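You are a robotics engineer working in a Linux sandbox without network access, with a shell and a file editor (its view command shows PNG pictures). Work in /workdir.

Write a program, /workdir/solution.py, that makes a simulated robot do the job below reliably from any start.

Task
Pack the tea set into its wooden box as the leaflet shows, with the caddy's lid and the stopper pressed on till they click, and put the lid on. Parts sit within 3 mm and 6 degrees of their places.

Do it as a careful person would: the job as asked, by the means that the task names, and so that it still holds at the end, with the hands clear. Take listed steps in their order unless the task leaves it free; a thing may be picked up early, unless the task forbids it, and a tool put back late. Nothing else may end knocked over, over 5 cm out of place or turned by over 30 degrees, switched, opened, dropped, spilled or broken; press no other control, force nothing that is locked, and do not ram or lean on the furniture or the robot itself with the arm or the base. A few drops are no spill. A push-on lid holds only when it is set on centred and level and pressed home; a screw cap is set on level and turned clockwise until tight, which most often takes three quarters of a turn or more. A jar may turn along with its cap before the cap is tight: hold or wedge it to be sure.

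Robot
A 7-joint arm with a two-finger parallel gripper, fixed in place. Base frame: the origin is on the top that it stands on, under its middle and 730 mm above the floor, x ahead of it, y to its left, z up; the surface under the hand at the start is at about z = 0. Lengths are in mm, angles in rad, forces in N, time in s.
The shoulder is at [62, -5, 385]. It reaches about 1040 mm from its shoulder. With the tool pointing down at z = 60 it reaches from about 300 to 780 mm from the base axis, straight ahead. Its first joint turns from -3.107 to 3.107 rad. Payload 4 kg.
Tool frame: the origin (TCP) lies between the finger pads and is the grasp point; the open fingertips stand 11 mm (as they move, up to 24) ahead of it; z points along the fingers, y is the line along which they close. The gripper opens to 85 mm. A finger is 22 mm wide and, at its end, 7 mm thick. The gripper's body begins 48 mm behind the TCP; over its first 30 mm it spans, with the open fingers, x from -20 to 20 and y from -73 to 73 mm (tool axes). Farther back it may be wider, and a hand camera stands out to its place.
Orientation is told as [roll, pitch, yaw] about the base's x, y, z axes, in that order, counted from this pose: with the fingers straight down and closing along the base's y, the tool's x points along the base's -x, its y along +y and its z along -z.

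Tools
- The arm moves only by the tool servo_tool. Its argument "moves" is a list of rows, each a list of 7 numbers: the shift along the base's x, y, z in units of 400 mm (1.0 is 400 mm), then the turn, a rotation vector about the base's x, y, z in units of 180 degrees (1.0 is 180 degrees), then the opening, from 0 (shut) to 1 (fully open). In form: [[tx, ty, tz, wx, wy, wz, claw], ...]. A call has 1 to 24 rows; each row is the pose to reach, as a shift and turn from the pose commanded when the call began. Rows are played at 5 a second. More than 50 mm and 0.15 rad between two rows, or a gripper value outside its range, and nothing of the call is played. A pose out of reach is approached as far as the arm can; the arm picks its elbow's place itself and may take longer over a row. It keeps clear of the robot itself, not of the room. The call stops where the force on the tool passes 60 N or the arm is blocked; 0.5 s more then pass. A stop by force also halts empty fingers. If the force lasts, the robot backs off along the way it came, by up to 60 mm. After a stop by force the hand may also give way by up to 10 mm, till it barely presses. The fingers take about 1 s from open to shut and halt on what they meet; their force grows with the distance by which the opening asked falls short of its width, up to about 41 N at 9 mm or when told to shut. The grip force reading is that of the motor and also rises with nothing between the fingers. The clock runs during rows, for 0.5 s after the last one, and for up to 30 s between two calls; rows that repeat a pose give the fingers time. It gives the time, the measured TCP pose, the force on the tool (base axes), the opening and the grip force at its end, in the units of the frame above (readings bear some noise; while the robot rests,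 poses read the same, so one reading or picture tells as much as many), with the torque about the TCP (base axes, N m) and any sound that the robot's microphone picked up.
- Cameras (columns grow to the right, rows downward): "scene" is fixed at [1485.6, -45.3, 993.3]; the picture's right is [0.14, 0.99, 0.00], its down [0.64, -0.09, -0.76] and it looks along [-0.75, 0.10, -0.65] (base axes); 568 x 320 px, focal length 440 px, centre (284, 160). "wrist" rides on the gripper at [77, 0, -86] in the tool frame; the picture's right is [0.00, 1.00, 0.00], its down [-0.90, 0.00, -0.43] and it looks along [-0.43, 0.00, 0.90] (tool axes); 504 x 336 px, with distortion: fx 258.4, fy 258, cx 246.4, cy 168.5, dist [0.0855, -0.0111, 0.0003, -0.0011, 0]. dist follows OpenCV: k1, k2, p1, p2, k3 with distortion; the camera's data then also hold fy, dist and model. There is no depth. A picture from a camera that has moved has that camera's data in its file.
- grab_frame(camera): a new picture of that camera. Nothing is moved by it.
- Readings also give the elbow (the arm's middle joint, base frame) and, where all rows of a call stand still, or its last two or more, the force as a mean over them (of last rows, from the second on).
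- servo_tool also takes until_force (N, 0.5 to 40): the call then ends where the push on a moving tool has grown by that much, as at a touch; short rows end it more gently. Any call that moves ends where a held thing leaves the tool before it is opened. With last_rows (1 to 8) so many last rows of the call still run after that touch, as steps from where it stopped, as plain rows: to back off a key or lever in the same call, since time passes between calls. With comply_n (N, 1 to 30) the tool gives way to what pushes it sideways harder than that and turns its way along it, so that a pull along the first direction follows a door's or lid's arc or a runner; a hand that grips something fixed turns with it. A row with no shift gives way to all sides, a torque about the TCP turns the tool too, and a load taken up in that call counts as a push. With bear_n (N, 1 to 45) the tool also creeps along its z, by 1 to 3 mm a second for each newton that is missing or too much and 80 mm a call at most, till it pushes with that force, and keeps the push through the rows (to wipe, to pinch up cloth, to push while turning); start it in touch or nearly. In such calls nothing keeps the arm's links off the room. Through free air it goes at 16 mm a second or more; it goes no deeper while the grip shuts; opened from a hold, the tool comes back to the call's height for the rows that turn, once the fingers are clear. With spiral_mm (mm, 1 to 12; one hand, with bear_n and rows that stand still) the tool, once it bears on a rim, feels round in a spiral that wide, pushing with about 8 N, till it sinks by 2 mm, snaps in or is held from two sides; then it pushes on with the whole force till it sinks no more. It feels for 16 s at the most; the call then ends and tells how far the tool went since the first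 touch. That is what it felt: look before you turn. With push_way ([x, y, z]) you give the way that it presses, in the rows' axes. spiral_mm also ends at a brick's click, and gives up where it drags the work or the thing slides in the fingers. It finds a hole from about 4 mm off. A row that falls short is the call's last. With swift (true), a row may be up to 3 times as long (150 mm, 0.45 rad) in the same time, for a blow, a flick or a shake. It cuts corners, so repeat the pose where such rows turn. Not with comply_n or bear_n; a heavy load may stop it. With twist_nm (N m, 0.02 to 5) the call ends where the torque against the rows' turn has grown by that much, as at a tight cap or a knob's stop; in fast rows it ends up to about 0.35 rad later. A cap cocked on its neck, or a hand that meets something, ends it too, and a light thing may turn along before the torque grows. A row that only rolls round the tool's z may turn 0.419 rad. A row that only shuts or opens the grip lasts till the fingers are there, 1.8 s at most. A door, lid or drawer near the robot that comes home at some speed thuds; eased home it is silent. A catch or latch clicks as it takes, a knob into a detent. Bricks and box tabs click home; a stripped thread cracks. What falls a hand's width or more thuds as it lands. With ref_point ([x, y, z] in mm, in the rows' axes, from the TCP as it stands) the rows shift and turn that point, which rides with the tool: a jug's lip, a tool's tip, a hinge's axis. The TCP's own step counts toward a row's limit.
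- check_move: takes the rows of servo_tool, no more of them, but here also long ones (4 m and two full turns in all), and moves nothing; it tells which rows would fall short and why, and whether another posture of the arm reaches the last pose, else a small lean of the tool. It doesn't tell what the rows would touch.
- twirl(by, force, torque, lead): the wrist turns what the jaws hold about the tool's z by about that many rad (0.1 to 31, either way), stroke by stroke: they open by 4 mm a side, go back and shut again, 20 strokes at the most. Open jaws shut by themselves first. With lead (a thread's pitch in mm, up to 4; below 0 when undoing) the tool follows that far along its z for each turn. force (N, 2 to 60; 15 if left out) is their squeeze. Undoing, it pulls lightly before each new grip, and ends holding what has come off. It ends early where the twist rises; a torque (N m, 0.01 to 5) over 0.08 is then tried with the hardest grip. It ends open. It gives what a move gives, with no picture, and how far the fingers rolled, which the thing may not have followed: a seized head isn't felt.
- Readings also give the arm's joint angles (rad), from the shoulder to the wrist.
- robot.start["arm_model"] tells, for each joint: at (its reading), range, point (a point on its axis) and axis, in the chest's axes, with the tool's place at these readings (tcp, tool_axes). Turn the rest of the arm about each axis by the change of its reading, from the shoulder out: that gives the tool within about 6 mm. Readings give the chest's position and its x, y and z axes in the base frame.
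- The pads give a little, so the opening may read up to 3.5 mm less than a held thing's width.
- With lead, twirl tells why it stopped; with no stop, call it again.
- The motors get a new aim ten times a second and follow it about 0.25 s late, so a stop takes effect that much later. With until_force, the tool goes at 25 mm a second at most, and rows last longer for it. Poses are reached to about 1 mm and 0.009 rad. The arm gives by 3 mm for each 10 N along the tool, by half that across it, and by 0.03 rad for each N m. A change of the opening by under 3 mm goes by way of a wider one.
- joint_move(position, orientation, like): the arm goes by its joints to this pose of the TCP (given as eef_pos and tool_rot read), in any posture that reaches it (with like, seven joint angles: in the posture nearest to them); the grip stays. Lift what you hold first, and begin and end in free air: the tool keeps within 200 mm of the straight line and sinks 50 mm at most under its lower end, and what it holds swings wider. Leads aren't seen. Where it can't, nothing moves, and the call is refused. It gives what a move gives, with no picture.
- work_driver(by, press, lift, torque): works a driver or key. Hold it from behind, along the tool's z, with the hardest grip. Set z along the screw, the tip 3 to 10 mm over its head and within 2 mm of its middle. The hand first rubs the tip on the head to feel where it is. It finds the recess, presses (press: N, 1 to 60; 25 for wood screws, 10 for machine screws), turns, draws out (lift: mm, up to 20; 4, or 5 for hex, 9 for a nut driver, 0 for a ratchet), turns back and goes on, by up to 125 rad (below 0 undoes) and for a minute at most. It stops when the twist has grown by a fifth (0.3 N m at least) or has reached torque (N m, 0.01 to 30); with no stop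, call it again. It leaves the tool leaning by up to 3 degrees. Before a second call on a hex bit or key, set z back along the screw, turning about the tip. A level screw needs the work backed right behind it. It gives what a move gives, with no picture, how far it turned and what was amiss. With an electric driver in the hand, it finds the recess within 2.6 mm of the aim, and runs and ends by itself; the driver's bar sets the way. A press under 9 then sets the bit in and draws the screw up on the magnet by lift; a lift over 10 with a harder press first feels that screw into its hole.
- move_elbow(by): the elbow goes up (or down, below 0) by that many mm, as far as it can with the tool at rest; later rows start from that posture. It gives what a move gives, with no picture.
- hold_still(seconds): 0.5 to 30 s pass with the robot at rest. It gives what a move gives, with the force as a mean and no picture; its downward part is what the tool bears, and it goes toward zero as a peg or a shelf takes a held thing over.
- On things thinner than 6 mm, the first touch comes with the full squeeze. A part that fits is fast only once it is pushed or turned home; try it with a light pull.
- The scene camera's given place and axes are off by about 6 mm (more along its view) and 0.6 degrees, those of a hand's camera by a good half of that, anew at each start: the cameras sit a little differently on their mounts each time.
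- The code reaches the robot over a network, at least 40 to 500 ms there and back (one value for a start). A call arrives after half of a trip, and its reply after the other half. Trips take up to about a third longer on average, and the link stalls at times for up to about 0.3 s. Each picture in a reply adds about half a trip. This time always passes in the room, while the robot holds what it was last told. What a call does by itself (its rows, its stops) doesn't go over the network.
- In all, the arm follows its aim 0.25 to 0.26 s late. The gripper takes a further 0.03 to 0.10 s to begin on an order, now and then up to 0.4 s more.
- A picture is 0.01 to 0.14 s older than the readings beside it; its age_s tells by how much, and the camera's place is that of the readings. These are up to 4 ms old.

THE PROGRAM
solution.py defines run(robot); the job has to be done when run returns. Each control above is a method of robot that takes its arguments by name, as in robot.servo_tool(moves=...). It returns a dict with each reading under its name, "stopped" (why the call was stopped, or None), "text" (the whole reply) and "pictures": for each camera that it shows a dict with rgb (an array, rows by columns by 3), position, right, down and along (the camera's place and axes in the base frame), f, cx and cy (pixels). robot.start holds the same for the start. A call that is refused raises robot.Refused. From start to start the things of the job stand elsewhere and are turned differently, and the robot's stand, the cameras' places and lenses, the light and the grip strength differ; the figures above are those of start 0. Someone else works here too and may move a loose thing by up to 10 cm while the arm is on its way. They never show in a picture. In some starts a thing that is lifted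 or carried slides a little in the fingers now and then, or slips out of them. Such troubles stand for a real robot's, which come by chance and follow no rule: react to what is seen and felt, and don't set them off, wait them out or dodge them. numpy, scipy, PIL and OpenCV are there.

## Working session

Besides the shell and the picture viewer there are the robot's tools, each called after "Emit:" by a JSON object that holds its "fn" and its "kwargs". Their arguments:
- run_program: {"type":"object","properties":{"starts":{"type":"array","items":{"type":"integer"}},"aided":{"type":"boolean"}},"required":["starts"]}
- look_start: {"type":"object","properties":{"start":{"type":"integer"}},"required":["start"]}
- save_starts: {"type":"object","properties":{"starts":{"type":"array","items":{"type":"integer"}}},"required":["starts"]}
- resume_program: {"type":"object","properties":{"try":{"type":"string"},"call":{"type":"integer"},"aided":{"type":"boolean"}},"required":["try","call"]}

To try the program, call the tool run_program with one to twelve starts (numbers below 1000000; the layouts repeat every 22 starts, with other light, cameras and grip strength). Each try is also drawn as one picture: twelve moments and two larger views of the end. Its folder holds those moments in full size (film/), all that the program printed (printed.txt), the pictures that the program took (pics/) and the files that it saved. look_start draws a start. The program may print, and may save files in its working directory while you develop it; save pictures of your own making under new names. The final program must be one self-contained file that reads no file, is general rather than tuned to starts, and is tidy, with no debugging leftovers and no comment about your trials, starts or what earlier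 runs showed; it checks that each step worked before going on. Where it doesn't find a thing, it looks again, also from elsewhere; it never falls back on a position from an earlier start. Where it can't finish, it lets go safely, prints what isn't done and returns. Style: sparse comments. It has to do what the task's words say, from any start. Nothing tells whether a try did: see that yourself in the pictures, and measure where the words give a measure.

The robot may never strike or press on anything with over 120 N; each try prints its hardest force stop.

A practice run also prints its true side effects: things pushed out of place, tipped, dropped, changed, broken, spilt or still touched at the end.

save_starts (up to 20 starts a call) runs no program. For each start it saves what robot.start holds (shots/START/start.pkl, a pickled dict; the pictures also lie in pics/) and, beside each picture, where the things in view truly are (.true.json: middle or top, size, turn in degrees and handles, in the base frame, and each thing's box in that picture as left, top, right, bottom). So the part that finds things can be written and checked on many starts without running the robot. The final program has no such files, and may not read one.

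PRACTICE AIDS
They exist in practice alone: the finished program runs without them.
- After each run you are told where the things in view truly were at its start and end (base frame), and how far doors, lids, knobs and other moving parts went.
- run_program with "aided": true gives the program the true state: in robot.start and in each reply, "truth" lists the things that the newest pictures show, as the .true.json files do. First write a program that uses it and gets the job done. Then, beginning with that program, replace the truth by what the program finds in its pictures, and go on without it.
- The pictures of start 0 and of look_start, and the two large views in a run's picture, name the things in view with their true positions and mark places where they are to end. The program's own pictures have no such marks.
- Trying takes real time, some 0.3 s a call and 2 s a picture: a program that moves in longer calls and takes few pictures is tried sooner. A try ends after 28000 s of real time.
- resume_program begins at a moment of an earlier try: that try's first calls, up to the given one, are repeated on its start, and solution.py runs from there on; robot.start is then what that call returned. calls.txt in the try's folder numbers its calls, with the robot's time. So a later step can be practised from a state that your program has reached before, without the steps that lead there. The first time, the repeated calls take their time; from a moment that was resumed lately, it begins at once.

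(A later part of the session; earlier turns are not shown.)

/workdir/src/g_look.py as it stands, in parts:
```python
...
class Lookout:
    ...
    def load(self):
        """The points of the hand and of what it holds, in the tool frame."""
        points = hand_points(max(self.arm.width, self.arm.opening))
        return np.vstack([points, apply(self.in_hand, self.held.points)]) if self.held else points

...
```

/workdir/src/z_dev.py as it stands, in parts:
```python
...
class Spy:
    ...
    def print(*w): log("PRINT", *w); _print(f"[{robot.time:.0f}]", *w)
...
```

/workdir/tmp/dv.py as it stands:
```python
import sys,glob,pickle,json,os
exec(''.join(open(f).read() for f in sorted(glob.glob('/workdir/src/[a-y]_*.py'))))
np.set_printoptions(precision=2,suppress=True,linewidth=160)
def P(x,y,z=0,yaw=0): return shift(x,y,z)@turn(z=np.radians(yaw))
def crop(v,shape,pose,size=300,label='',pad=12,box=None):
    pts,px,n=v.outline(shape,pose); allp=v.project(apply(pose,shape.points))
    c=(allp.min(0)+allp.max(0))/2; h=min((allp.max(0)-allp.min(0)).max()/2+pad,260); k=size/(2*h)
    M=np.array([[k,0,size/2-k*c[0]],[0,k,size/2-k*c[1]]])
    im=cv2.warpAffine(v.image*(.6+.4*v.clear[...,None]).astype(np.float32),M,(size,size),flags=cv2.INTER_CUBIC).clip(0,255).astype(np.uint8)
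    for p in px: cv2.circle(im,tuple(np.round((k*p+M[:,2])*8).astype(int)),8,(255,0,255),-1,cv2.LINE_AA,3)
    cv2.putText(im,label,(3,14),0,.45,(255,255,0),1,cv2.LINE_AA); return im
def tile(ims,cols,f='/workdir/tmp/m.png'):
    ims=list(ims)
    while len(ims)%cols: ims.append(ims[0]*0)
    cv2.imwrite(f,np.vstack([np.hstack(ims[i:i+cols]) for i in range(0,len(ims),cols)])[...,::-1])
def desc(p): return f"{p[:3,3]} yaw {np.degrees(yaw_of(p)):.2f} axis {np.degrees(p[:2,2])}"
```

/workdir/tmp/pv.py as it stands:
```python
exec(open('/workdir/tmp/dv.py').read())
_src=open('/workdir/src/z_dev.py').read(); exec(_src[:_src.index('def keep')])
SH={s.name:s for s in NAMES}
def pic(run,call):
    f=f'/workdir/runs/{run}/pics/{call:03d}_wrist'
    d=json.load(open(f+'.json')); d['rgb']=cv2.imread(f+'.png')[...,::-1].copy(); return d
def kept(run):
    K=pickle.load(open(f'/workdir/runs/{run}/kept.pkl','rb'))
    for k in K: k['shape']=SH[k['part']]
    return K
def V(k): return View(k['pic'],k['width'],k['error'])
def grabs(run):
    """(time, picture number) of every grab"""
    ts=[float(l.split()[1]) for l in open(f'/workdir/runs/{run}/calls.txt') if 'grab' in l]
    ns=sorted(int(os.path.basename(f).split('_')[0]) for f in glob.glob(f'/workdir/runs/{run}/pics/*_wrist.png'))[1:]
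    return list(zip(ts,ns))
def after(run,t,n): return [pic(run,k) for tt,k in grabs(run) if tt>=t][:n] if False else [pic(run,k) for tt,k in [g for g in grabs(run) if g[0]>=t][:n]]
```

```bash
cd /workdir; cat src/e_arm.py src/z_dev.py; cat build.sh
```

```text
# ---------------------------------------------------------------- the arm

SHOULDER = np.array([61.0, 0.0, 385.0])
UPPER_ARM, FOREARM, WRIST_TO_TCP = 420.8, 314.3, 309.5
NEAREST, FARTHEST = 247.0, 731.0
JOINT_AXES = np.array([(0, 0, 1), (0, 1, 0), (0, 0, -1), (0, 1, 0), (0, 0, -1), (0, 1, 0), (0, 0, -1)], float)
WRIST_LIMITS = np.array([3.05, 2.04, 3.05])
FINGERS_DOWN = np.diag([-1.0, 1.0, -1.0])


def hand(heading, tilt):
    """The hand points down, tilted toward the heading; its camera is on that side."""
    return turn(z=heading) @ turn(y=-tilt) @ turn(x=PI)


def aimed_at(target, distance, heading, tilt):
    """The hand's pose with the target in the middle of its picture."""
    pose = hand(heading, tilt)
    pose[:3, 3] = target - apply(pose @ MOUNT, distance * UP)
    return pose


def heading_of(pose):
    return wrap(yaw_of(pose) + PI)


def wrist_of(pose):
    return pose[:3, 3] - WRIST_TO_TCP * pose[:3, 2]


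def bearing_of(point):
    return np.arctan2(point[1] - SHOULDER[1], point[0] - SHOULDER[0])


def twist_of(pose):
    """The hand's heading, counted from the arm's bearing."""
    return wrap(heading_of(pose) - bearing_of(wrist_of(pose)))


def reach_margin(pose):
    arm = wrist_of(pose) - SHOULDER
    return min(norm(arm * (1, 1, arm[2] > 0)) - NEAREST, FARTHEST - norm(arm))


def within_reach(pose, margin=6.0):
    """The pose, drawn in or pushed out at its height as far as the arm needs; the upper arm keeps leaning out."""
    arm = wrist_of(pose) - SHOULDER
    low, high = (np.sqrt(max(d ** 2 - arm[2] ** 2, 200.0 ** 2)) for d in (NEAREST + margin, FARTHEST - margin))
    low = max(low, 0.15 * UPPER_ARM + np.sqrt(max(0, FOREARM ** 2 - (UPPER_ARM - arm[2]) ** 2)))
    out = norm(arm[:2])
    return shift(*(arm[:2] / out * (np.clip(out, low, high) - out))) @ pose


def postures(pose):
    """The two sets of joint angles that reach the pose with the elbow on top, the easier first."""
    arm = wrist_of(pose) - SHOULDER
    span = np.clip(norm(arm), NEAREST, FARTHEST)
    elbow = np.arccos((span ** 2 - UPPER_ARM ** 2 - FOREARM ** 2) / (2 * UPPER_ARM * FOREARM))
    shoulder = np.arctan2(norm(arm[:2]), arm[2]) - np.arcsin(FOREARM * np.sin(elbow) / span)
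    base = np.arctan2(arm[1], arm[0])
    rest = (turn(z=base) @ turn(y=shoulder + elbow)).T[:3, :3] @ pose[:3, :3] @ turn(z=PI)[:3, :3]
    roll, bend = np.arctan2(-rest[1, 2], rest[0, 2]), np.arccos(np.clip(rest[2, 2], -1, 1))
    spin = np.arctan2(-rest[2, 1], -rest[2, 0])
    both = [np.array([base, shoulder, 0, elbow, wrap(roll + k * PI), bend * (1 - 2 * k), wrap(spin + k * PI)])
            for k in (0, 1)]
    return sorted(both, key=lambda joints: (cramp(joints), abs(joints[4])))


def wrist_room(joints):
    return np.min(WRIST_LIMITS - np.abs(joints[4:]))


def cramp(joints):
    """0 for an easy posture; 1 or more where a joint is at its limit or wound up."""
    return max(0, 1 - wrist_room(joints) / 0.3, (abs(joints[4]) - 1.7) / 0.9, abs(joints[2]) - 1.2)


def frames_at(joints):
    """The frame before each joint and, last, the tool's pose."""
    frames = [shift(*SHOULDER)]
    for axis, link, angle in zip(JOINT_AXES, (0, UPPER_ARM, 0, FOREARM, 0, WRIST_TO_TCP, 0), joints):
        frames.append(frames[-1] @ turn(*axis * angle) @ shift(z=link))
    return np.array(frames[:-1] + [frames[-1] @ turn(z=PI)])


def elbow_swing(joints):
    """How far the elbow has swung down sideways, about the line from the shoulder to the wrist."""
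    elbow, wrist = frames_at(joints)[[2, 4], :3, 3] - SHOULDER
    out, top = (unit(way - unit(wrist) * (unit(wrist) @ way)) for way in (elbow, UP))
    return np.arccos(np.clip(out @ top, -1, 1))


def strain(joints):
    return max(cramp(joints), (elbow_swing(joints) - 0.7) / 0.5)


def foresee(joints, path, lift):
    """The postures along a path. The arm takes the least joint steps; lift draws its elbow toward the top."""
    scale = np.array([300, 300, 300, 1, 1, 1])
    for pose in path:
        for pull in (lift, 0):
            frames = frames_at(joints)
            axes = (frames[:7, :3, :3] @ JOINT_AXES[:, :, None])[..., 0]
            jacobian = (np.c_[np.cross(axes, frames[7, :3, 3] - frames[:7, :3, 3]), axes] / scale).T
            solver = jacobian.T @ np.linalg.inv(jacobian @ jacobian.T + 4e-4 * np.eye(6))
            upward = pull * np.sin(joints[1]) * -np.eye(7)[1]
            joints = joints + upward + solver @ (step_between(frames[7], pose) / scale - jacobian @ upward)
        yield joints


def stations(pose, twist):
    """The pose turned in line with the arm; then that and the pose itself moved to where the wrist turns freely.

    Each comes with its twist.
    """
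    wrist = wrist_of(pose)
    bearing, tilt = bearing_of(wrist), np.arctan2(pose[2, 0], -pose[2, 2])
    free = np.array([SHOULDER[0] + 540 * np.cos(bearing), 540 * np.sin(bearing), max(590, pose[2, 3] + 290)])
    eased = np.clip(tilt, -0.5, 0.5)
    return [(shift(*place) @ hand(bearing + angle, slant) @ shift(z=WRIST_TO_TCP), angle)
            for place, angle, slant in ((wrist, 0, tilt), (free, 0, eased), (free, twist, eased))]


def straight(start, end, spacing=20.0):
    step = step_between(start, end)
    count = int(max(1, np.ceil(norm(step[:3]) / spacing), np.ceil(norm(step[3:]) / 0.1)))
    return [nudged(start, step * (i + 1) / count) for i in range(count)]


def swing(start, end, twist):
    """A path on which the wrist circles the base while the hand's twist changes by that much."""
    a, b = wrist_of(start), wrist_of(end)
    spin = twist + bearing_of(b) - bearing_of(a)
    out = norm((a - SHOULDER)[:2]), norm((b - SHOULDER)[:2])
    bend = rotvec((turn(z=-spin) @ end)[:3, :3] @ start[:3, :3].T)
    length = abs(bearing_of(b) - bearing_of(a)) * max(out) + abs(out[1] - out[0]) + abs(b[2] - a[2])
    count = int(max(length / 25, (abs(spin) + norm(bend)) / 0.1)) + 1
    path = []
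    for share in np.arange(1, count + 1) / count:
        pose = turn(z=spin * share) @ turn(*bend * share) @ start
        bearing = bearing_of(a) + share * (bearing_of(b) - bearing_of(a))
        radial = (out[0] + share * (out[1] - out[0])) * np.array([np.cos(bearing), np.sin(bearing)])
        pose[:2, 3] = SHOULDER[:2] + radial + WRIST_TO_TCP * pose[:2, 2]
        pose[2, 3] = start[2, 3] + share * (end[2, 3] - start[2, 3])
        path.append(pose)
    return path


def crossing(start, end, twists, detour):
    """A swing from start to end; a detour tells at which ends the hand turns in line on its way by the stations."""
    stops = [(start, twists[0]), (end, twists[1])]
    if detour:
        out, back = (stations(*stop)[:2] if in_line else stations(*stop)[2:] for stop, in_line in zip(stops, detour))
        stops[1:1] = out + back[::-1]
    return [pose for (a, first), (b, last) in zip(stops, stops[1:]) for pose in swing(a, b, last - first)]


def paced(start, path, stride, slowest):
    """The path cut into rows of about stride mm, with a gentle start and end."""
    poses = [start] + list(path)
    steps = [step_between(a, b) for a, b in zip(poses, poses[1:])]
    marks = np.r_[0, np.cumsum([max(norm(s[:3]), 330 * norm(s[3:]), 1e-6) for s in steps])]
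    rows, at = [], 0.0
    while at < marks[-1]:
        at = min(marks[-1], at + min(stride, slowest + at, slowest + 0.4 * (marks[-1] - at)))
        i = min(np.searchsorted(marks, at), len(steps)) - 1
        rows.append(nudged(poses[i], steps[i] * (at - marks[i]) / (marks[i + 1] - marks[i])))
    return rows


class Arm:
    def __init__(self, robot):
        self.robot = robot
        self.reading = robot.start
        self.bias = np.zeros(6)
        self.camera_error = np.eye(4)
        self.opening = FULL_OPENING
        self.clicked = False
        self.aim = self.pose

    @property
    def pose(self):
        pose = shift(*self.reading["eef_pos"])
        pose[:3, :3] = Rotation.from_euler("xyz", self.reading["tool_rot"]).as_matrix() @ FINGERS_DOWN
        return nudged(pose, self.bias)

    @property
    def width(self):
        return float(np.clip(self.reading["gripper_width"], 0, FULL_OPENING))

    @property
    def force(self):
        return np.array(self.reading.get("mean force", self.reading["contact_force"]), float)

    @property
    def joints(self):
        return np.array(self.reading["joint angles"], float)

    def rows(self, poses):
        rows, last = [], np.zeros(3)
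        for pose in poses:
            step = step_between(self.aim, pose)
            spin = min((step[3:], step[3:] - 2 * PI * unit(step[3:])), key=lambda s: norm(s - last))
            rows.append([*map(float, step[:3] / 400), *map(float, spin / PI), self.opening / FULL_OPENING])
            last = spin
        return rows

    def play(self, poses, **options):
        """Plays the rows; tells whether a touch that was asked for ended them."""
        for first in range(0, len(poses), 21):
            part = poses[first:first + 21]
            try:
                self.reading = self.robot.servo_tool(moves=self.rows(part), **options)
            except self.robot.Refused as refusal:
                raise Trouble(f"a move was refused ({refusal})")
            heard = " ".join(line for line in self.reading["text"].splitlines() if line.startswith("heard"))
            if any(sound in heard for sound in ("click", "snap", "pop")):
                self.clicked = max(heard.rfind("click"), heard.rfind("snap")) > heard.rfind("pop")
            stopped, off = self.reading["stopped"], step_between(part[-1], self.pose)
            self.aim = part[-1]
            if stopped or norm(off[:3]) > 16 or norm(off[3:]) > 0.06:
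                self.aim = self.pose
                if "as was asked" in str(stopped):
                    return True
                raise Trouble(f"a move was cut short ({stopped or 'out of reach'})")
        return False

    def follow(self, path, stride=42.0, slowest=8.0):
        self.play(paced(self.aim, path, stride, slowest))

    def cruise(self, path):
        """Follows a long path in legs and keeps the elbow on top; gives up where it stays low."""
        turning = sum(norm(step_between(a, b)[3:]) for a, b in zip(path, path[1:]))
        for leg in np.array_split(path, int(turning / 1.8) + 1):
            if elbow_swing(self.joints) > 1.2:
                return False
            self.follow(leg)
            if elbow_swing(self.joints) > 0.3:
                with suppress(self.robot.Refused):
                    self.reading = self.robot.move_elbow(by=300)
        return True

    def feel(self, goal, stride=5.0, force=3.0):
        """Goes straight toward the goal; tells whether something stopped it twice at one place."""
        last = None
        for _ in range(10):
            if not self.play(straight(self.aim, goal, stride), until_force=force):
                return False
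            if last is not None and norm(self.pose[:3, 3] - goal[:3, 3]) > last - 0.7:
                break
            last = norm(self.pose[:3, 3] - goal[:3, 3])
        return True

    def settle(self, goal, tolerance=0.5, angle=0.01, tries=5):
        """Corrects the aim until the measured pose is at the goal."""
        for _ in range(tries):
            off = step_between(self.pose, goal)
            if norm(off[:2]) < tolerance and abs(off[2]) < 1.2 and norm(off[3:]) < angle:
                break
            self.follow([nudged(self.aim, 0.8 * off)])
        self.aim = self.pose

    def set_opening(self, opening):
        self.opening = float(np.clip(opening, 0, FULL_OPENING))
        self.play([self.aim] * 3)

    def can_follow(self, path):
        picks = np.unique(np.linspace(0, len(path) - 1, 24).round().astype(int))
        try:
            return "fall short" not in self.robot.check_move(moves=self.rows([path[i] for i in picks]))["text"]
        except self.robot.Refused:
            return False

    def move_by_joints(self, line):
        """Goes along a line of postures, in pieces so short that the tool strays little."""
        for piece in np.array_split(line, len(line) // 10 + 1):
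            goal = frames_at(piece[-1])[7]
            angles = Rotation.from_matrix(goal[:3, :3] @ FINGERS_DOWN).as_euler("xyz")
            try:
                self.reading = self.robot.joint_move(position=goal[:3, 3].tolist(), orientation=angles.tolist(),
                                                     like=piece[-1].tolist())
            except self.robot.Refused:
                continue
            log("      joints", self.joints, piece[-1])
            self.aim = self.pose
            if self.reading["stopped"]:
                raise Trouble(f"a move was cut short ({self.reading['stopped']})")
        if norm(step_between(self.aim, goal)[:3]) > 20:
            raise Trouble("the arm finds no way there")

    def look(self):
        """A picture from the hand; its camera's place also sharpens the pose readings."""
        view = View(self.robot.grab_frame(camera="wrist")["pictures"]["wrist"], self.width, self.camera_error)
        before = self.pose
        self.bias = self.bias + step_between(before, view.tool)
        self.aim = nudged(self.aim, step_between(before, self.pose))
        return view




import pickle, traceback, sys, time
np.set_printoptions(precision=2, suppress=True, linewidth=200)
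NAMES = {BOX: "wooden tea set box", CADDY: "black lacquer caddy", NAPKIN: "blue and white napkin tube", TRAY: "pale inner tray",
         GOURD: "green sweets gourd", TUBE: "brown whisk tube", BOWL: "travel tea bowl", WHISK: "small bamboo whisk", SCOOP: "bamboo tea scoop",
         LID: "wooden box lid", INCENSE: "yellow incense case", CADDY_LID: "black caddy lid", STOPPER: "straw stopper",
         UTENSIL_TRAY: "red utensil tray", LEAFLET: "tea set leaflet", LID_TRAY: "red lid tray"}
KEPT = []
TRUTH = {}
def truth_poses(truth):
    T = {t["name"]: t for t in truth}
    return {s: shift(*T[n]["centre"][:2], T[n]["foot_top_z"][0]) @ turn(z=np.radians(T[n]["yaw"])) for s, n in NAMES.items() if n in T}
def keep(self, views, part, pose, tag):
    t = TRUTH.get(NAMES[part])
    for view in views:
        KEPT.append(dict(pic=view.picture, width=view.width, error=self.arm.camera_error, part=part.name, pose=pose, tag=tag, truth=dict(TRUTH), time=self.arm.reading["time_s"]))
    if t and tag in ("hand", "track", "stance") and part is not BOX:
        c = apply(pose, np.array([0, 0, part.height / 2]))
        log("      truth-est", np.array(t["centre"]) - c, "tilt", t["tilt"], round(np.degrees(lean_of(pose)), 1))
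Lookout.keep = keep
_init = View.__init__
def init(self, picture, *a):
    _init(self, picture, *a); self.picture = dict(picture)
View.__init__ = init
LIMIT = 2300
LOG = open("log.txt", "w")
class Spy:
    def __init__(self, robot): self.robot = robot; self.time = 0; self.calls = 0; self.q3 = 1000
    def __getattr__(self, name):
        f = getattr(self.robot, name)
        if name not in ("servo_tool", "grab_frame", "check_move", "joint_move", "move_elbow"): return f
        def call(**k):
            self.calls += 1
            try: r = f(**k)
            except self.robot.Refused as e:
                log("      REFUSED", name, str(e)[:200]); raise
            self.time = r.get("time_s", self.time)
            TRUTH.update({t["name"]: t for t in r.get("truth", [])})
            if "heard" in r["text"]: log("      HEARD", [l for l in r["text"].splitlines() if "heard" in l])
            if r.get("stopped") and "as was asked" not in r["stopped"]: log("      STOP", r["stopped"][:90], r.get("contact_force"), r.get("eef_pos"), r.get("joint angles"), r.get("elbow"))
            if "elbow" in r and self.calls > 3:
                self.q3 = min(self.q3, r["elbow"][2])
                if r["elbow"][2] < 480: log("      ELBOW", r["elbow"], r["joint angles"])
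            if self.time > LIMIT: raise RuntimeError("dev time limit")
            return r
        return call
_run, _print = run, print
def run(robot):
    global log, print
    import faulthandler
    faulthandler.dump_traceback_later(4500, exit=True)
    robot = Spy(robot)
    def log(*w): _print(f"[{robot.time:.0f} #{robot.calls}]", *[round(float(x), 2) if isinstance(x, float) else x for x in w], file=LOG, flush=True)
    def print(*w): log("PRINT", *w); _print(f"[{robot.time:.0f}]", *w)
    try:
        _run(robot)
    except Exception:
        traceback.print_exc(file=sys.stdout)
    log("cpu", time.process_time(), "lowest elbow", robot.q3)
    pickle.dump(KEPT, open("kept.pkl", "wb"))
cd /workdir; cat src/[a-y]_*.py > solution.py; if [ "$1" = dev ]; then cat src/z_dev.py >> solution.py; fi; python3 -c "import ast;ast.parse(open('solution.py').read())"
```

```bash
cd /workdir; cat src/b_shapes.py src/d_find.py
```

```text
# ---------------------------------------------------------------- the things

class Round:
    """A turned part. Its outline is given as (radius, height) from the foot up."""
    spins = True

    def __init__(self, name, outline, rings=(), hollow=None):
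        self.name = name
        self.outline = np.array(outline, float)
        self.rings = rings
        self.hollow = hollow
        self.radius, self.height = self.outline.max(0)
        closed = np.vstack([(0, 0), self.outline, (0, self.height)])
        self.run = unit(np.diff(closed, axis=0))
        self.normal = np.c_[self.run[:, 1], -self.run[:, 0]]
        self.circles = [circle(r, z, count=int(np.clip(1.5 * r, 20, 48))) for r, z in self.outline]
        heights = np.linspace(0, self.height, int(self.height / 8) + 2)
        self.points = np.vstack([circle(self.radius_at(z), z, count=16)[:, :3] for z in heights])
        tipped = [turn(y=angle) @ shift(z=-self.height / 2) for angle in np.radians(np.arange(76, 105))]
        depths = [-apply(pose, np.vstack(self.circles)[:, :3])[:, 2].min() for pose in tipped]
        self.lying = raised(tipped[np.argmin(depths)], min(depths))

    def radius_at(self, z):
        return np.interp(z, self.outline[:, 1], self.outline[:, 0], left=0, right=0)

    def hides(self, points, eye):
        steps = np.arange(1.5, self.height + 2 * self.radius, 2.0)
        ray = points[:, None] + steps[None, :, None] * unit(eye - points)[:, None]
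        return (norm(ray[..., :2]) < self.radius_at(ray[..., 2]) - 0.3).any(1)

    def edges(self, eye):
        found = []
        for i, (ring, (radius, z)) in enumerate(zip(self.circles, self.outline)):
            sight = np.c_[ring[:, :2] @ eye[:2] / radius - radius, np.full(len(ring), eye[2] - z)]
            found.append(ring[(sight @ self.normal[i] > 0) != (sight @ self.normal[i + 1] > 0)])
        away, bearing = norm(eye[:2]) + 1e-6, np.arctan2(eye[1], eye[0])
        for i, (low, high) in enumerate(zip(self.outline, self.outline[1:]), 1):
            (out, up), (dr, dz) = self.normal[i], self.run[i]
            cos = (out * low[0] - up * (eye[2] - low[1])) / (out * away + 1e-9)
            if abs(cos) < 1:
                count = max(1, int(norm(high - low) * away / norm(eye) / 3))
                r, z = (low + (np.arange(count)[:, None] + 0.5) / count * (high - low)).T
                for angle in bearing + np.arccos(cos) * np.array([-1, 1]):
                    c, s = np.cos(angle), np.sin(angle)
                    found.append(np.c_[r * c, r * s, z, np.tile((dr * c, dr * s, dz), (count, 1))])
        found += [circle(r, z, count=int(np.clip(1.5 * r, 16, 48))) for r, z in self.rings]
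        found = np.vstack(found)
        return found[~self.hides(found[:, :3], eye)]

    def distance(self, points):
        r, z = norm(points[..., :2]), points[..., 2]
        level = np.clip(z, 0, self.height)
        side, end = r - self.radius_at(level), np.abs(z - level)
        if self.hollow is not None:
            inner = np.interp(level, *np.array(self.hollow).T[::-1], left=-50)
            side = np.maximum(side, inner - r)
        return np.where(end > 0, np.hypot(np.maximum(side, 0), end), side)


class Joinery:
    """A thing made of blocks, each given by two opposite corners."""
    spins = False
    blocks = ()

    def __init__(self):
        self.points = np.vstack([block_points(low, high, 20) for low, high in self.blocks])
        self.radius = norm(self.points[:, :2]).max()
        self.height = self.points[:, 2].max()

    def distance(self, points):
        return np.min([block_distance(points, low, high) for low, high in self.blocks], axis=0)


class Box(Joinery):
    """The name plate is on the -y side."""
    name = "box"
    RIM, LEDGE, LINING, FLOOR = 134.0, 100.0, 16.0, 8.0
    WELLS = {"bowl": (-51, 0, 22.8), "napkin tube": (21, 44, 15.9),
             "gourd": (74, 38, 20.3), "whisk tube": (74, -38, 21.9)}
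    blocks = [((-120, -85, 0), (120, 85, LINING)),
              ((-120, -85, 0), (-112, 85, RIM)), ((112, -85, 0), (120, 85, RIM)),
              ((-120, -85, 0), (120, -77, RIM)), ((-120, 77, 0), (120, 85, RIM)),
              ((-112, -77, 90), (-107, 77, LEDGE)), ((107, -77, 90), (112, 77, LEDGE))]

    def hides(self, points, eye):
        rise = (self.RIM - points[:, 2]) / (eye[2] - points[:, 2])
        crossing = points + rise[:, None] * (eye - points)
        inside = (np.abs(points[:, :2]) < (113, 78)).all(1) & (rise > 0)
        return inside & (np.abs(crossing[:, :2]) > (108, 74)).any(1)

    def edges(self, eye):
        found = [rectangle(119.8, 84.7, self.RIM), rectangle(112, 77, self.RIM)]
        for x, y, radius in self.WELLS.values():
            mouth, foot = (circle(radius, z, x, y, 20) for z in (self.LINING - 0.8, self.FLOOR + 1))
            found += [mouth[faces(mouth, eye)], foot[~faces(foot, eye)]]
        found = np.vstack(found)
        return found[~self.hides(found[:, :3], eye)]


class InnerTray(Joinery):
    """The ring for the incense case is on the -y side, the rests for the scoop on the +y side."""
    name = "inner tray"
    RING, RESTS, FLOOR, NOTCH = -39.0, 38.0, 4.0, 11.0
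    blocks = [((-111, -76, 0), (111, 76, FLOOR)), ((-111, -6, 0), (111, 6, 25)),
              ((-111, -76, 0), (-107, 76, 25)), ((107, -76, 0), (111, 76, 25)),
              ((-111, -76, 0), (111, -72, 25)), ((-111, 72, 0), (111, 76, 25)),
              ((-49, 27, 0), (-41, 49, 15)), ((41, 27, 0), (49, 49, 15))]

    def edges(self, eye):
        outer, inner = rectangle(110.6, 75.6, 25), rectangle(106.8, 71.8, 25)
        bar = np.vstack([segment((-100, -5.6, 24.7), (100, -5.6, 24.7)),
                         segment((100, 5.6, 24.7), (-100, 5.6, 24.7))])
        rings = [circle(radius, 6.0, y=self.RING, count=24) for radius in (20.9, 24.1)]
        return np.vstack([outer, inner, bar] + rings)


class BoxLid(Joinery):
    name = "box lid"
    PLUG, TOP = 6.0, 13.0
    blocks = [((-120, -85, PLUG), (120, 85, TOP)), ((-111, -76, 0), (111, 76, PLUG)),
              ((-12, -12, TOP), (12, 12, 33))]
    knob = Round("knob", [(13.8, 0), (13.8, 16), (11, 20)])

    def edges(self, eye):
        top, under = rectangle(119.3, 84.3, self.TOP), rectangle(119.3, 84.3, self.PLUG + 1.2)
        knob = self.knob.edges(eye - self.TOP * UP) + (0, 0, self.TOP, 0, 0, 0)
        return np.vstack([top[~faces(top, eye)], under[faces(under, eye)], knob])


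class Scoop(Joinery):
    """The upturned tip is at +x."""
    name = "scoop"
    blocks = [((-81, -4, 0), (62, 4, 3)), ((62, -5, 0), (82, 5, 9))]

    def edges(self, eye):
        found = [segment((-81, -4, 2), (-81, 4, 2), 2), segment((82, -5, 7.5), (82, 5, 7.5), 2)]
        found += [segment((x, -3.5, 3), (x, 3.5, 3), 2) for x in (-10.5, -7.5)]
        for side in (-1, 1):
            z = 0.5 if side * eye[1] > 4 else 2.7
            found += [segment((-80, 4 * side, z), (60, 4 * side, z), 6),
                      segment((63, 5 * side, z), (81, 5 * side, z + 5.5), 5)]
        return np.vstack(found)


class Leaflet(Joinery):
    """A card on an easel; it faces -y."""
    name = "leaflet"
    blocks = [((-212, -97 + 25 * i, 0), (212, 97, 44.5 * (i + 1))) for i in range(6)]

    def edges(self, eye):
        corners = [(-210, -97, 6), (210, -97, 6), (210, 57, 263), (-210, 57, 263)]
        return np.vstack([segment(corners[i - 1], corners[i], 20) for i in range(4)])


class RedTray(Joinery):
    """Only its rim and its fittings count as blocks."""

    def __init__(self, name, a, b, fittings=()):
        self.name, self.half = name, (a, b)
        self.blocks = [((-a, -b, 0), (6 - a, b, 14)), ((a - 6, -b, 0), (a, b, 14)),
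                       ((-a, -b, 0), (a, 6 - b, 14)), ((-a, b - 6, 0), (a, b, 14)), *fittings]
        super().__init__()

    def edges(self, eye):
        a, b = self.half
        top, foot = rectangle(a - 0.3, b - 0.3, 12.3, 15), rectangle(a - 6.5, b - 6.5, RED_TRAY_FLOOR, 30)
        return np.vstack([top, foot[~faces(foot, eye)]])


class Stand(Joinery):
    """The robot's own plate, column and pole."""
    name = "stand"
    blocks = [((-115, -125, 62), (112, 232, 102)), ((-110, -110, 0), (110, 110, 62)),
              ((5, -55, 0), (115, 55, 440)), ((-105, 145, 0), (-35, 215, 900))]


BOX, TRAY, LID, SCOOP, LEAFLET, STAND = Box(), InnerTray(), BoxLid(), Scoop(), Leaflet(), Stand()
LID_TRAY = RedTray("lid tray", 140, 190)
# The rests for the scoop are at its +y end, a small ring is at the other.
UTENSIL_TRAY = RedTray("utensil tray", 140, 170, [((-49, 118, 0), (-41, 142, 15)), ((41, 118, 0), (49, 142, 15)),
                                                  ((85, -125, 0), (105, -105, 14))])
BOWL = Round("bowl", [(22, 0), (22, 8), (33, 11), (42.4, 20.4), (48.3, 32.2), (50.4, 46), (50.9, 62.5)],
             rings=[(47.3, 62.6), (50.9, 62.6)], hollow=[(20, 11), (32, 15), (40, 23), (45, 34), (47, 46), (47.3, 62)])
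CADDY = Round("caddy", [(19, 0), (24.2, 4.8), (25.8, 14), (25.9, 30), (23.1, 30.1), (23, 41.8)], rings=[(21, 41.9)])
CADDY_LID = Round("caddy lid", [(25.3, 0), (25.1, 12.7), (23.8, 17.1), (17.4, 19.3), (5.4, 20.3)])
NAPKIN = Round("napkin tube", [(14.8, 0), (15, 45.5), (12, 45.6), (12, 50), (5, 52)],
               rings=[(15.2, 20.1), (15.2, 31.8), (15, 45.6)])
GOURD = Round("gourd", [(19.2, 0), (19.5, 8), (21.8, 14), (22.5, 20), (20.9, 27), (16.5, 34), (11.1, 38.8),
                        (15.3, 43.8), (16, 49), (14.6, 54), (10.5, 59), (10.5, 63.2)],
              rings=[(6.3, 63.3), (10.5, 63.3)])
STOPPER = Round("stopper", [(5.4, 0), (5.5, 6.9), (9.4, 7), (9.4, 21.6), (6.6, 24.7)],
                rings=[(9.5, 21.5), (9.6, 12.2), (9.6, 14.2)])
TUBE = Round("whisk tube", [(20.7, 0), (20.9, 57.8)], rings=[(17.9, 57.9)], hollow=[(18, 3), (18, 58)])
WHISK = Round("whisk", [(12, 0), (16, 4.6), (16.6, 12), (15.2, 24), (11.1, 38), (9.3, 47), (9, 85.2)],
              rings=[(9, 85.3)])
INCENSE = Round("incense case", [(18.7, 0), (19.9, 2), (20, 12.7), (17.4, 15.8), (8, 17)], rings=[(20.1, 12.5)])


# ---------------------------------------------------------------- finding things

# Log ratios red/green and blue/green, and log brightness, all against the table's; then their spreads.
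COLOURS = {
    "table": ((0, 0, 0), (0.07, 0.07, 0.5)), "salmon": ((0.52, -0.18, 0), (0.12, 0.1, 0.4)),
    "tea": ((-0.08, -0.6, 0), (0.14, 0.25, 0.5)), "black": ((0.22, 0.04, -1.2), (0.13, 0.1, 0.5)),
    "white": ((0.16, 0.1, 0.45), (0.08, 0.08, 0.3)), "green": ((-0.22, -0.12, -0.35), (0.11, 0.1, 0.45)),
    "straw": ((0.28, -0.3, 0.2), (0.11, 0.14, 0.35)), "brown": ((0.6, -0.15, -1.3), (0.2, 0.15, 0.55)),
    "yellow": ((0.25, -0.8, 0.2), (0.13, 0.35, 0.4)), "purple": ((0.34, 0.42, -0.3), (0.12, 0.14, 0.6)),
    "pale": ((0.27, -0.1, 0.25), (0.08, 0.1, 0.35)), "wood": ((0.38, -0.2, 0.15), (0.12, 0.14, 0.35)),
    "red": ((0.9, 0.03, -0.5), (0.4, 0.13, 0.6)), "tines": ((0.3, -0.24, -0.45), (0.13, 0.12, 0.4)),
}


def table_hue(views):
    """The table is the greenest of the large surfaces."""
    seen = np.vstack([view.hues[view.clear > 0][::13] for view in views])
    seen = seen[(seen[:, 1] > -0.35) & (seen[:, 1] < 0.15) & (seen[:, 2] > 4.2)]
    return np.median(seen[np.abs(seen[:, 0] - np.percentile(seen[:, 0], 12)) < 0.05], axis=0)


def area(a, b=None, border=None, x=0.0, y=0.0):
    """Points on a disc or rectangle; with a border (from, to), on a band that far outside it."""
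    reach = max(a, b or 0) + (border[1] if border else 0)
    points = np.stack(np.meshgrid(*[np.linspace(-reach, reach, int(reach) * 2 + 1)] * 2), -1).reshape(-1, 2)
    outside = norm(points) - a if b is None else (np.abs(points) - (a, b)).max(1)
    low, high = border or (-np.inf, 0)
    points = points[(outside >= low) & (outside <= high)]
    return points[::len(points) // 6000 * 2 + 1] + (x, y)


def spot(colour, z, a, b=None, border=(6, 14), weight=1.0, **place):
    """A patch of colour that stands out from what is around it."""
    return [(colour, z, area(a, b, **place), weight), (colour, z, area(a, b, border, **place), -weight)]


def red_tray_marks(a, b):
    return spot("red", 10, a, b, weight=0.5) + [("red", 10, area(a, b, (-12, 0)), 0.5),
                                                ("table", 10, area(a, b, (-14, -2)), -0.5)]


# Each mark is a colour, a height over the foot, the points that it covers and a weight. The plainest things come first.
MARKS = {
    BOX: spot("purple", 16, 112, 77, (10, 40)) + [("wood", 134, area(112, 77, (0, 8)), 0.6),
                                                  ("wood", 134, area(112, 77, (14, 26)), -0.6)],
    LEAFLET: [("white", z, area(205, 8, y=0.59 * z - 99), 0.4) for z in (15, 130, 250)]
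    + [("table", 5, area(211, 97, (4, 24)), 0.6), ("table", 5, area(211, 97, (-24, -4)), -0.6)],
    LID: spot("wood", 13, 118, 83) + [("wood", 27, area(12), -0.3)],
    TRAY: spot("pale", 17, 109, 74),
    UTENSIL_TRAY: red_tray_marks(*UTENSIL_TRAY.half),
    LID_TRAY: red_tray_marks(*LID_TRAY.half),
    BOWL: spot("salmon", 43, 42, border=(14, 26)),
    CADDY: spot("tea", 41, 17),
    INCENSE: spot("yellow", 13, 17),
    GOURD: spot("green", 22, 18, border=(12, 20)),
    TUBE: spot("brown", 36, 17, border=(12, 20)),
    CADDY_LID: spot("black", 14, 23, border=(8, 15)),
    NAPKIN: spot("white", 47, 11, border=(12, 20)),
    SCOOP: spot("straw", 3, 78, 3, (4, 10)),
    WHISK: spot("straw", 83, 7, weight=0.5) + spot("tines", 18, 13, border=(10, 18), weight=0.7),
    STOPPER: spot("straw", 15, 7, border=(9, 17)),
}


class Chart:
    """Pictures laid onto level planes, where a colour stays in place only at its true height."""

    def __init__(self, views, table, centre, reach, cell):
        self.views, self.table, self.cell, self.level = views, table, cell, centre[2]
        self.size = int(reach / cell / 4 + 1) * 8
        self.corner = np.array(centre[:2]) - (self.size - 1) / 2 * cell
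        knots = (np.arange(self.size // 8) * 8 + 3.5) * cell
        self.knots = np.stack(np.meshgrid(knots, knots), -1) + self.corner

    def layer(self, colour, z):
        """How much each cell looks like the colour, over the pictures that show it."""
        mean, spread = np.array(COLOURS[colour], np.float32)
        mean, points = mean + self.table, np.dstack([self.knots, np.full(self.knots.shape[:2], self.level + z)])
        total = np.zeros((self.size, self.size, 2), np.float32)
        for view in self.views:
            likeness = np.exp(-0.5 * ((view.hues - mean) ** 2 @ spread ** -2))
            pixels = cv2.resize(view.project(points), (self.size, self.size))
            total += view.sample(pixels, np.dstack([likeness * view.clear, view.clear]).astype(np.float32))
        return total[..., 0] / (total[..., 1] + 0.4)

    def matches(self, shape, count):
        """The best (score, x, y, yaw) for the shape's marks."""
        marks = MARKS[shape]
        layers = {key: self.layer(*key) for key in {mark[:2] for mark in marks}}
        half = int(max(norm(mark[2]).max() for mark in marks) / self.cell) + 2
        bins = (np.arange(2 * half + 2) - half - 0.5) * self.cell
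        yaws = [0.0] if shape.spins else np.radians(np.arange(0, 360 if shape is LEAFLET else 180, 4))
        scores, best_yaw = np.full((self.size, self.size), -9.0), np.zeros((self.size, self.size))
        for yaw in yaws:
            kernels = dict.fromkeys(layers, 0.0)
            for colour, z, points, weight in marks:
                x, y = turn(z=yaw)[:2, :2] @ points.T
                kernels[colour, z] = kernels[colour, z] + np.histogram2d(y, x, (bins, bins))[0] * weight / len(x)
            score = sum(cv2.filter2D(layers[key], -1, kernels[key], borderType=cv2.BORDER_CONSTANT) for key in layers)
            best_yaw[score > scores] = yaw
            scores = np.maximum(scores, score)
        around = (int(2 * (shape.radius + 50) / self.cell),) * 2
        on_table = cv2.blur(sum(self.layer(colour, 0) for colour in ("table", "red", "purple")), around)
        scores *= np.clip(0.3 + 5 * on_table, 0, 1)
        found = []
        for _ in range(count):
            row, column = np.unravel_index(np.argmax(scores), scores.shape)
            x, y = self.corner + self.cell * np.array([column, row])
            found.append((scores[row, column], x, y, best_yaw[row, column]))
            cv2.circle(scores, (int(column), int(row)), int(max(25, 0.6 * shape.radius) / self.cell), -9, -1)
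        return found


def find(shape, views, table, centre, reach, rest):
    """The likeliest (merit, pose) of the shape around the centre, the best first; rest gives its foot's height."""
    chart = Chart(views, table, centre, reach, 6 if shape.radius > 90 else 3)
    span = 18 if shape is LEAFLET else 6
    found = []
    for score, x, y, yaw in chart.matches(shape, 4):
        if score < 0.08 or np.hypot(x, y) > 1050:
            continue
        for flip in (0, PI) if shape in (BOX, TRAY, SCOOP, LEAFLET) else (0,):
            pose = shift(x, y, rest(shape, np.array([x, y, 0]))) @ turn(z=yaw + flip)
            nearest = sorted(views, key=lambda view: norm(view.eye - pose[:3, 3]) / (view.share(shape, pose) + 0.01))
            pose, support = seek(nearest[:4], shape, pose, (span, span, 0, 0, 0, 0 if shape.spins else 0.04),
                                 (5, 5, 0.5, 1e-3, 1e-3, 0.05), spacing=span / 3)
            found.append((score + support, pose))
    return sorted(found, key=lambda result: -result[0])


def stances(part, spot):
    """The ways in which a round part can rest at a spot: upright, on its side, or upside down."""
    return ([spot], [spot @ turn(z=yaw) @ part.lying for yaw in np.arange(18) * PI / 9],
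            [spot @ shift(z=part.height) @ turn(y=PI)])
```

```bash
cd /workdir; ls shots | head -30; python3 - <<'E'
import json,glob
for s in range(22):
    T={}
    for f in glob.glob(f'shots/{s}/pics/*.true.json'):
        d=json.load(open(f))
        d=d if isinstance(d,list) else d.get('things',d)
        for t in d: T[t['name']]=t
    g=lambda n: (T[n]['yaw'] if n in T else None)
    print(s,[g(n) for n in ("wooden tea set box","wooden box lid","pale inner tray","red lid tray","red utensil tray","bamboo tea scoop","tea set leaflet")])
E
```

```text
0
1
10
11
12
13
14
15
16
17
18
19
2
20
21
22
23
24
25
3
4
44
45
5
6
7
8
9
0 [-60.0, 130.0, 130.0, None, 135.0, 135.0, 126.0]
1 [130.0, 132.0, 132.0, 132.0, None, 135.0, None]
2 [138.0, 132.0, 132.0, None, 135.0, 135.0, None]
3 [139.0, 131.0, 131.0, None, 136.0, 136.0, None]
4 [125.0, 134.0, 134.0, 134.0, None, 135.0, None]
5 [142.0, 137.0, 137.0, 137.0, 135.0, 135.0, 139.0]
6 [-119.0, 135.0, 135.0, None, 135.0, 135.0, None]
7 [134.0, 131.0, 131.0, 131.0, None, 135.0, None]
8 [133.0, 135.0, 135.0, None, 135.0, 135.0, 135.0]
9 [132.0, 132.0, 132.0, 132.0, None, 135.0, None]
10 [84.0, 90.0, 90.0, None, 90.0, 90.0, 90.0]
11 [144.0, 128.0, 128.0, None, 135.0, 135.0, None]
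12 [-128.0, 135.0, 135.0, None, 135.0, 135.0, None]
13 [136.0, 132.0, 132.0, None, 135.0, 135.0, 140.0]
14 [-136.0, 133.0, 133.0, None, 137.0, 137.0, 136.0]
15 [135.0, 137.0, 137.0, None, None, 135.0, 130.0]
16 [136.0, 136.0, 136.0, 136.0, None, 135.0, None]
17 [130.0, 138.0, 138.0, None, 135.0, 135.0, 130.0]
18 [137.0, 136.0, 136.0, 136.0, None, 135.0, None]
19 [59.0, 133.0, 133.0, None, None, 135.0, None]
20 [136.0, 131.0, 131.0, 131.0, None, 134.0, None]
21 [130.0, 127.0, 127.0, 127.0, None, 135.0, None]
```

```bash
cd /workdir; ls runs | tr '\n' ' '; echo; grep -H "slipped out\|slid in" runs/*/printed.txt | sed 's/runs\///; s/\/printed.txt//' | cut -c1-140
```

```text
002_start1 004_start0 005_start0 006_start0 007_start0 008_start1 009_start2 010_start2 011_start2 012_start2 013_start2 014_start2 014_start5 014_start7 014_start8 015_start2 015_start5 015_start7 015_start8 016_start0 016_start1 016_start10 016_start13 016_start14 016_start15 016_start17 016_start3 016_start4 016_start6 016_start9 017_start11 017_start12 017_start16 017_start18 017_start19 017_start2 017_start20 017_start21 017_start5 017_start7 017_start8 018_start1 018_start14 018_start2 018_start7 019_start0 019_start10 019_start13 019_start15 019_start17 019_start19 019_start3 019_start4 019_start5 019_start6 019_start7 019_start9 020_start2 020_start3 020_start4 021_start2 021_start3 021_start4 022_start1 022_start10 022_start11 022_start12 022_start16 022_start18 022_start20 022_start21 022_start3 022_start5 022_start7 022_start8 023_start10 023_start14 023_start2 023_start6 024_start22 024_start23 024_start25 024_start29 024_start30 024_start32 024_start33 024_start36 024_start38 024_start40 024_start42 024_start43 025_start46 025_start48 025_start49 025_start50 025_start51 025_start53 025_start56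 025_start57 025_start58 025_start59 025_start61 025_start63 
018_start1:[237] Trying again: the caddy slid in the fingers.
018_start1:[297] Trying again: the caddy slid in the fingers.
018_start1:[557] Trying again: the napkin tube slid in the fingers.
018_start14:[205] Trying again: the caddy slid in the fingers.
018_start14:[262] Trying again: the caddy slid in the fingers.
018_start2:[400] Trying again: the napkin tube slid in the fingers.
018_start2:[774] Trying again: the inner tray slid in the fingers.
018_start7:[172] Trying again: the bowl slid in the fingers.
018_start7:[371] Trying again: the caddy lid slid in the fingers.
018_start7:[437] Trying again: the caddy lid slid in the fingers.
019_start17:[776] Trying again: the inner tray slipped out.
019_start3:[456] Trying again: the gourd slid in the fingers.
019_start7:[1145] Trying again: the inner tray slid in the fingers.
022_start1:[1599] Trying again: the box lid slid in the fingers.
022_start11:[795] Trying again: the whisk tube slid in the fingers.
022_start3:[1295] Trying again: the box lid slid in the fingers.
022_start3:[1401] Trying again: the box lid slid in the fingers.
025_start57:Trying again: the whisk tube slid in the fingers.
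```

```bash
cd /workdir; grep -h "Trying again\|Giving up\|While" runs/02[2-5]*/printed.txt | sed 's/^\[[0-9]*\] //' | sort | uniq -c | sort -rn; cat tmp/of.py; cat tmp/cs.py
```

```text
      7 Trying again: the stopper does not click home.
      6 Trying again: the napkin tube does not go into its place.
      4 Trying again: the incense case is no longer where it was.
      4 Trying again: the hand touched something beside the incense case.
      3 While putting it back, the arm finds no way there.
      3 Trying again: the box lid slid in the fingers.
      3 Trying again: the arm finds no way there.
      3 Trying again: a move was cut short (out of reach).
      2 Trying again: the whisk tube slid in the fingers.
      2 Trying again: the hand touched something beside the stopper.
      2 Trying again: the gourd is no longer where it was.
      2 Trying again: the caddy lid does not sit in its place.
      2 Trying again: the bowl is no longer where it was.
      2 Trying again: a move was cut short (stopped in row 8: the held thing left the tool; the commanded pose is now the measured one).
      1 Trying again: the whisk tube is no longer where it was.
      1 Trying again: the stopper does not sit in its place.
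      1 Trying again: the stopper does not go into its place.
      1 Trying again: the napkin tube does not sit in its place.
      1 Trying again: the caddy lid is no longer where it was.
      1 Trying again: the caddy is no longer where it was.
      1 Trying again: the caddy does not sit in its place.
      1 Trying again: a move was cut short (stopped in row 7: the held thing left the tool; the commanded pose is now the measured one).
      1 Trying again: a move was cut short (stopped in row 11: the held thing left the tool; the commanded pose is now the measured one).
      1 Trying again: a move was cut short (stopped in row 10: the held thing left the tool; the commanded pose is now the measured one).
      1 Giving up: the stopper could not be packed.
      1 Giving up: the incense case could not be packed.
exec(open('/workdir/tmp/pv.py').read())
import sys,re
def nominal(part):
    st=next(s for s in STEPS if s.part is part)
    return np.array(st.place,float)+(nominal(st.base) if st.base is not BOX else 0)
for run in sorted(os.path.basename(d) for d in glob.glob(f'/workdir/runs/{sys.argv[1]}_start*') if os.path.exists(d+'/kept.pkl')):
    K=kept(run); out=[]
    for l in open(f'/workdir/runs/{run}/log.txt'):
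        m=re.match(r'\[(\d+) #\d+\] placed (.*?) \[(.*)\] (.*)',l)
        if m:
            t=int(m[1]); part=SH[m[2]]; est=np.array(m[3].split(),float)
            k=[k for k in K if k['shape'] is part and abs(k['time']-t)<1.5][-1]
            T=truth_poses(list(k['truth'].values()))
            if part in T:
                o=T[part][:3,3]-apply(T[BOX],nominal(part))
                out.append(f"{m[2][:7]}:{norm(o[:2]):.1f}/{norm(est[:2]):.1f}/{norm(o[:2]-est[:2]):.1f}z{o[2]:+.0f}t{k['truth'][NAMES[part]]['tilt']}")
    print(run[4:],' '.join(out))
"""contact sheet: cs.py RUN from to [cols] (indices into the wrist pictures)"""
exec(open('/workdir/tmp/pv.py').read())
run=sys.argv[1]; g=grabs(run); a,b=int(sys.argv[2]),int(sys.argv[3]); cols=int(sys.argv[4]) if len(sys.argv)>4 else 12
ims=[]; w=2000//cols
for i,(t,n) in list(enumerate(g))[a:b]:
    im=cv2.resize(pic(run,n)['rgb'],(w,w*2//3),interpolation=cv2.INTER_AREA); cv2.putText(im,f'{i} {t:.0f}',(2,12),0,.4,(255,255,0),1); ims.append(im)
tile(ims,cols); print(len(g))
```

```bash
cd /workdir; grep -H "held thing left" runs/*/printed.txt runs/*/log.txt | cut -c1-220; cat runs/025_start50/printed.txt; grep -n "left the tool" runs/025_start50/calls.txt | head; head -3 runs/025_start50/calls.txt; cat tmp/pv.py
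```

```text
runs/013_start2/printed.txt:<run_path>.Trouble: a move was cut short (stopped in row 1: the held thing left the tool; the commanded pose is now the measured one)
runs/013_start2/printed.txt:stopped in row 1: the held thing left the tool; the commanded pose is now the measured one
runs/015_start5/printed.txt:<run_path>.Trouble: a move was cut short (stopped in row 7: the held thing left the tool; the commanded pose is now the measured one)
runs/015_start5/printed.txt:stopped in row 7: the held thing left the tool; the commanded pose is now the measured one
runs/018_start1/printed.txt:[300] While putting it back, a move was cut short (stopped in row 4: the held thing left the tool; the commanded pose is now the measured one).
runs/018_start2/printed.txt:[776] While putting it back, a move was cut short (stopped in row 3: the held thing left the tool; the commanded pose is now the measured one).
runs/019_start13/printed.txt:[162] Trying again: a move was cut short (stopped in row 8: the held thing left the tool; the commanded pose is now the measured one).
runs/019_start17/printed.txt:[818] Trying again: a move was cut short (stopped in row 8: the held thing left the tool; the commanded pose is now the measured one).
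runs/019_start3/printed.txt:[1571] Trying again: a move was cut short (stopped in row 9: the held thing left the tool; the commanded pose is now the measured one).
runs/022_start8/printed.txt:[299] Trying again: a move was cut short (stopped in row 8: the held thing left the tool; the commanded pose is now the measured one).
runs/024_start40/printed.txt:[1204] Trying again: a move was cut short (stopped in row 10: the held thing left the tool; the commanded pose is now the measured one).
runs/025_start50/printed.txt:Trying again: a move was cut short (stopped in row 11: the held thing left the tool; the commanded pose is now the measured one).
runs/025_start57/printed.txt:Trying again: a move was cut short (stopped in row 8: the held thing left the tool; the commanded pose is now the measured one).
runs/025_start57/printed.txt:Trying again: a move was cut short (stopped in row 7: the held thing left the tool; the commanded pose is now the measured one).
runs/018_start1/log.txt:[300 #168]       STOP stopped in row 4: the held thing left the tool; the commanded pose is now the measured one [2.4, -0.6, 3.5]
runs/018_start1/log.txt:[300 #168] PRINT While putting it back, a move was cut short (stopped in row 4: the held thing left the tool; the commanded pose is now the measured one).
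runs/018_start2/log.txt:[776 #515]       STOP stopped in row 3: the held thing left the tool; the commanded pose is now the measured one [0.7, 1.3, 2.5]
runs/018_start2/log.txt:[776 #515] PRINT While putting it back, a move was cut short (stopped in row 3: the held thing left the tool; the commanded pose is now the measured one).
runs/019_start13/log.txt:[162 #91]       STOP stopped in row 8: the held thing left the tool; the commanded pose is now the measured one [0.1, 2.1, -0.3] [674.9, -36.9, 217.1] [-0.332, 0.843, -0.525, 1.332, 0.517, 0.92, 
runs/019_start13/log.txt:[162 #91] PRINT Trying again: a move was cut short (stopped in row 8: the held thing left the tool; the commanded pose is now the measured one).
runs/019_start17/log.txt:[778 #474]       STOP stopped in row 3: the held thing left the tool; the commanded pose is now the measured one [0.2, 0.1, 0.5] [321.2, 453.5, 58.5] [1.021, 0.976, -0.117, 1.552, 0.284, 0.656, -
runs/019_start17/log.txt:[818 #500]       STOP stopped in row 8: the held thing left the tool; the commanded pose is now the measured one [4.5, -2.4, 0.0] [356.9, 411.7, 208.5] [1.025, 0.682, 0.045, 1.553, 0.073, 0.927, 
runs/019_start17/log.txt:[818 #500] PRINT Trying again: a move was cut short (stopped in row 8: the held thing left the tool; the commanded pose is now the measured one).
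runs/019_start3/log.txt:[1571 #995]       STOP stopped in row 9: the held thing left the tool; the commanded pose is now the measured one [1.4, 0.2, -0.8] [244.6, 441.9, 205.4] [0.916, 0.634, -0.312, 1.717, 0.152, 0.778,
runs/019_start3/log.txt:[1571 #995] PRINT Trying again: a move was cut short (stopped in row 9: the held thing left the tool; the commanded pose is now the measured one).
runs/022_start8/log.txt:[299 #173]       STOP stopped in row 8: the held thing left the tool; the commanded pose is now the measured one [0.5, 3.0, 0.0] [760.6, 3.1, 216.7] [0.096, 0.979, 0.264, 0.922, -0.271, 1.093, 0.1
runs/022_start8/log.txt:[299 #173] PRINT Trying again: a move was cut short (stopped in row 8: the held thing left the tool; the commanded pose is now the measured one).
runs/024_start40/log.txt:[1204 #628]       STOP stopped in row 10: the held thing left the tool; the commanded pose is now the measured on [0.3, -0.6, 0.7] [217.2, 336.7, 194.2] [1.421, 0.483, 0.394, 2.07, -0.309, 0.642,
runs/024_start40/log.txt:[1204 #628] PRINT Trying again: a move was cut short (stopped in row 10: the held thing left the tool; the commanded pose is now the measured one).
Trying again: a move was cut short (stopped in row 11: the held thing left the tool; the commanded pose is now the measured one).
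Trying again: the stopper does not sit in its place.
The tea set is packed and the lid is on.
1 1.5 s servo_tool
2 2.6 s servo_tool
3 5.7 s joint_move
exec(open('/workdir/tmp/dv.py').read())
_src=open('/workdir/src/z_dev.py').read(); exec(_src[:_src.index('def keep')])
SH={s.name:s for s in NAMES}
def pic(run,call):
    f=f'/workdir/runs/{run}/pics/{call:03d}_wrist'
    d=json.load(open(f+'.json')); d['rgb']=cv2.imread(f+'.png')[...,::-1].copy(); return d
def kept(run):
    K=pickle.load(open(f'/workdir/runs/{run}/kept.pkl','rb'))
    for k in K: k['shape']=SH[k['part']]
    return K
def V(k): return View(k['pic'],k['width'],k['error'])
def grabs(run):
    """(time, picture number) of every grab"""
    ts=[float(l.split()[1]) for l in open(f'/workdir/runs/{run}/calls.txt') if 'grab' in l]
    ns=sorted(int(os.path.basename(f).split('_')[0]) for f in glob.glob(f'/workdir/runs/{run}/pics/*_wrist.png'))[1:]
    return list(zip(ts,ns))
def after(run,t,n): return [pic(run,k) for tt,k in grabs(run) if tt>=t][:n] if False else [pic(run,k) for tt,k in [g for g in grabs(run) if g[0]>=t][:n]]
```

```bash
cd /workdir; export OMP_NUM_THREADS=1; grep -h HEARD runs/0{18,19,22,24}*/log.txt | sed 's/.*HEARD//' | sort | uniq -c; grep -B6 -A12 "held thing left" runs/022_start8/log.txt | cut -c1-200; python3 tmp/cs.py 025_start50 20 200 14
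```

```text
      2  ['heard: pop']
     79  ['heard: snap']
      1  ['heard: thud']
[284 #164]     near napkin tube 72 0.94 [-0.27  0.01]
[288 #166]   seen [ 0.43 -0.26  0.  ] 0.9
[288 #166]     near napkin tube 59 0.98 [-0.2  -0.28]
[293 #169]   gripped 4.7 35.6 [ 4.98 -0.23 -0.01] 0.69
[295 #171]   watch [-0.25  1.8   0.7   1.26  0.28  0.2 ] 0.94
[295 #171]       truth-est [-0.73 -0.11 -0.98] tilt 2 1.8
[299 #173]       STOP stopped in row 8: the held thing left the tool; the commanded pose is now the measured one [0.5, 3.0, 0.0] [760.6, 3.1, 216.7] [0.096, 0.979, 0.264, 0.922, -0.271, 1.093, 0.199] 
[299 #173] PRINT Trying again: a move was cut short (stopped in row 8: the held thing left the tool; the commanded pose is now the measured one).
[312 #180]   track box [-0.13  0.09  0.   -0.02] 0.99
[312 #180]   track box [-0.01 -0.01  0.   -0.  ] 0.99
[325 #187]   track bowl [-1.29 -0.8  -0.   -0.01] 0.16
[325 #187]       truth-est [26.21  9.87 -0.24] tilt 0 1.8
[325 #187]   find bowl [(np.float64(1.55), 792.0, -36.0), (np.float64(0.53), 793.0, -50.0), (np.float64(0.43), 794.0, 1.0)]
[325 #187]   loosened bowl [792.3  -35.6   -0.14] 0.99 [791.97 -35.81  -0.06] 0.43 0.99
[325 #187]     near utensil tray 62 0.87 [ 0.99 -0.02]
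[325 #187]     near napkin tube 150 0.91 [0.15 0.05]
[325 #187]     near whisk tube 118 0.97 [-0.07 -0.27]
[325 #187] grip bowl 9.8 7 [ 0.   33.29  9.99]
[341 #192]   seen [0.29 0.11 0.  ] 0.97
[341 #192]     near napkin tube 72 0.92 [-0.46 -0.1 ]
190
```

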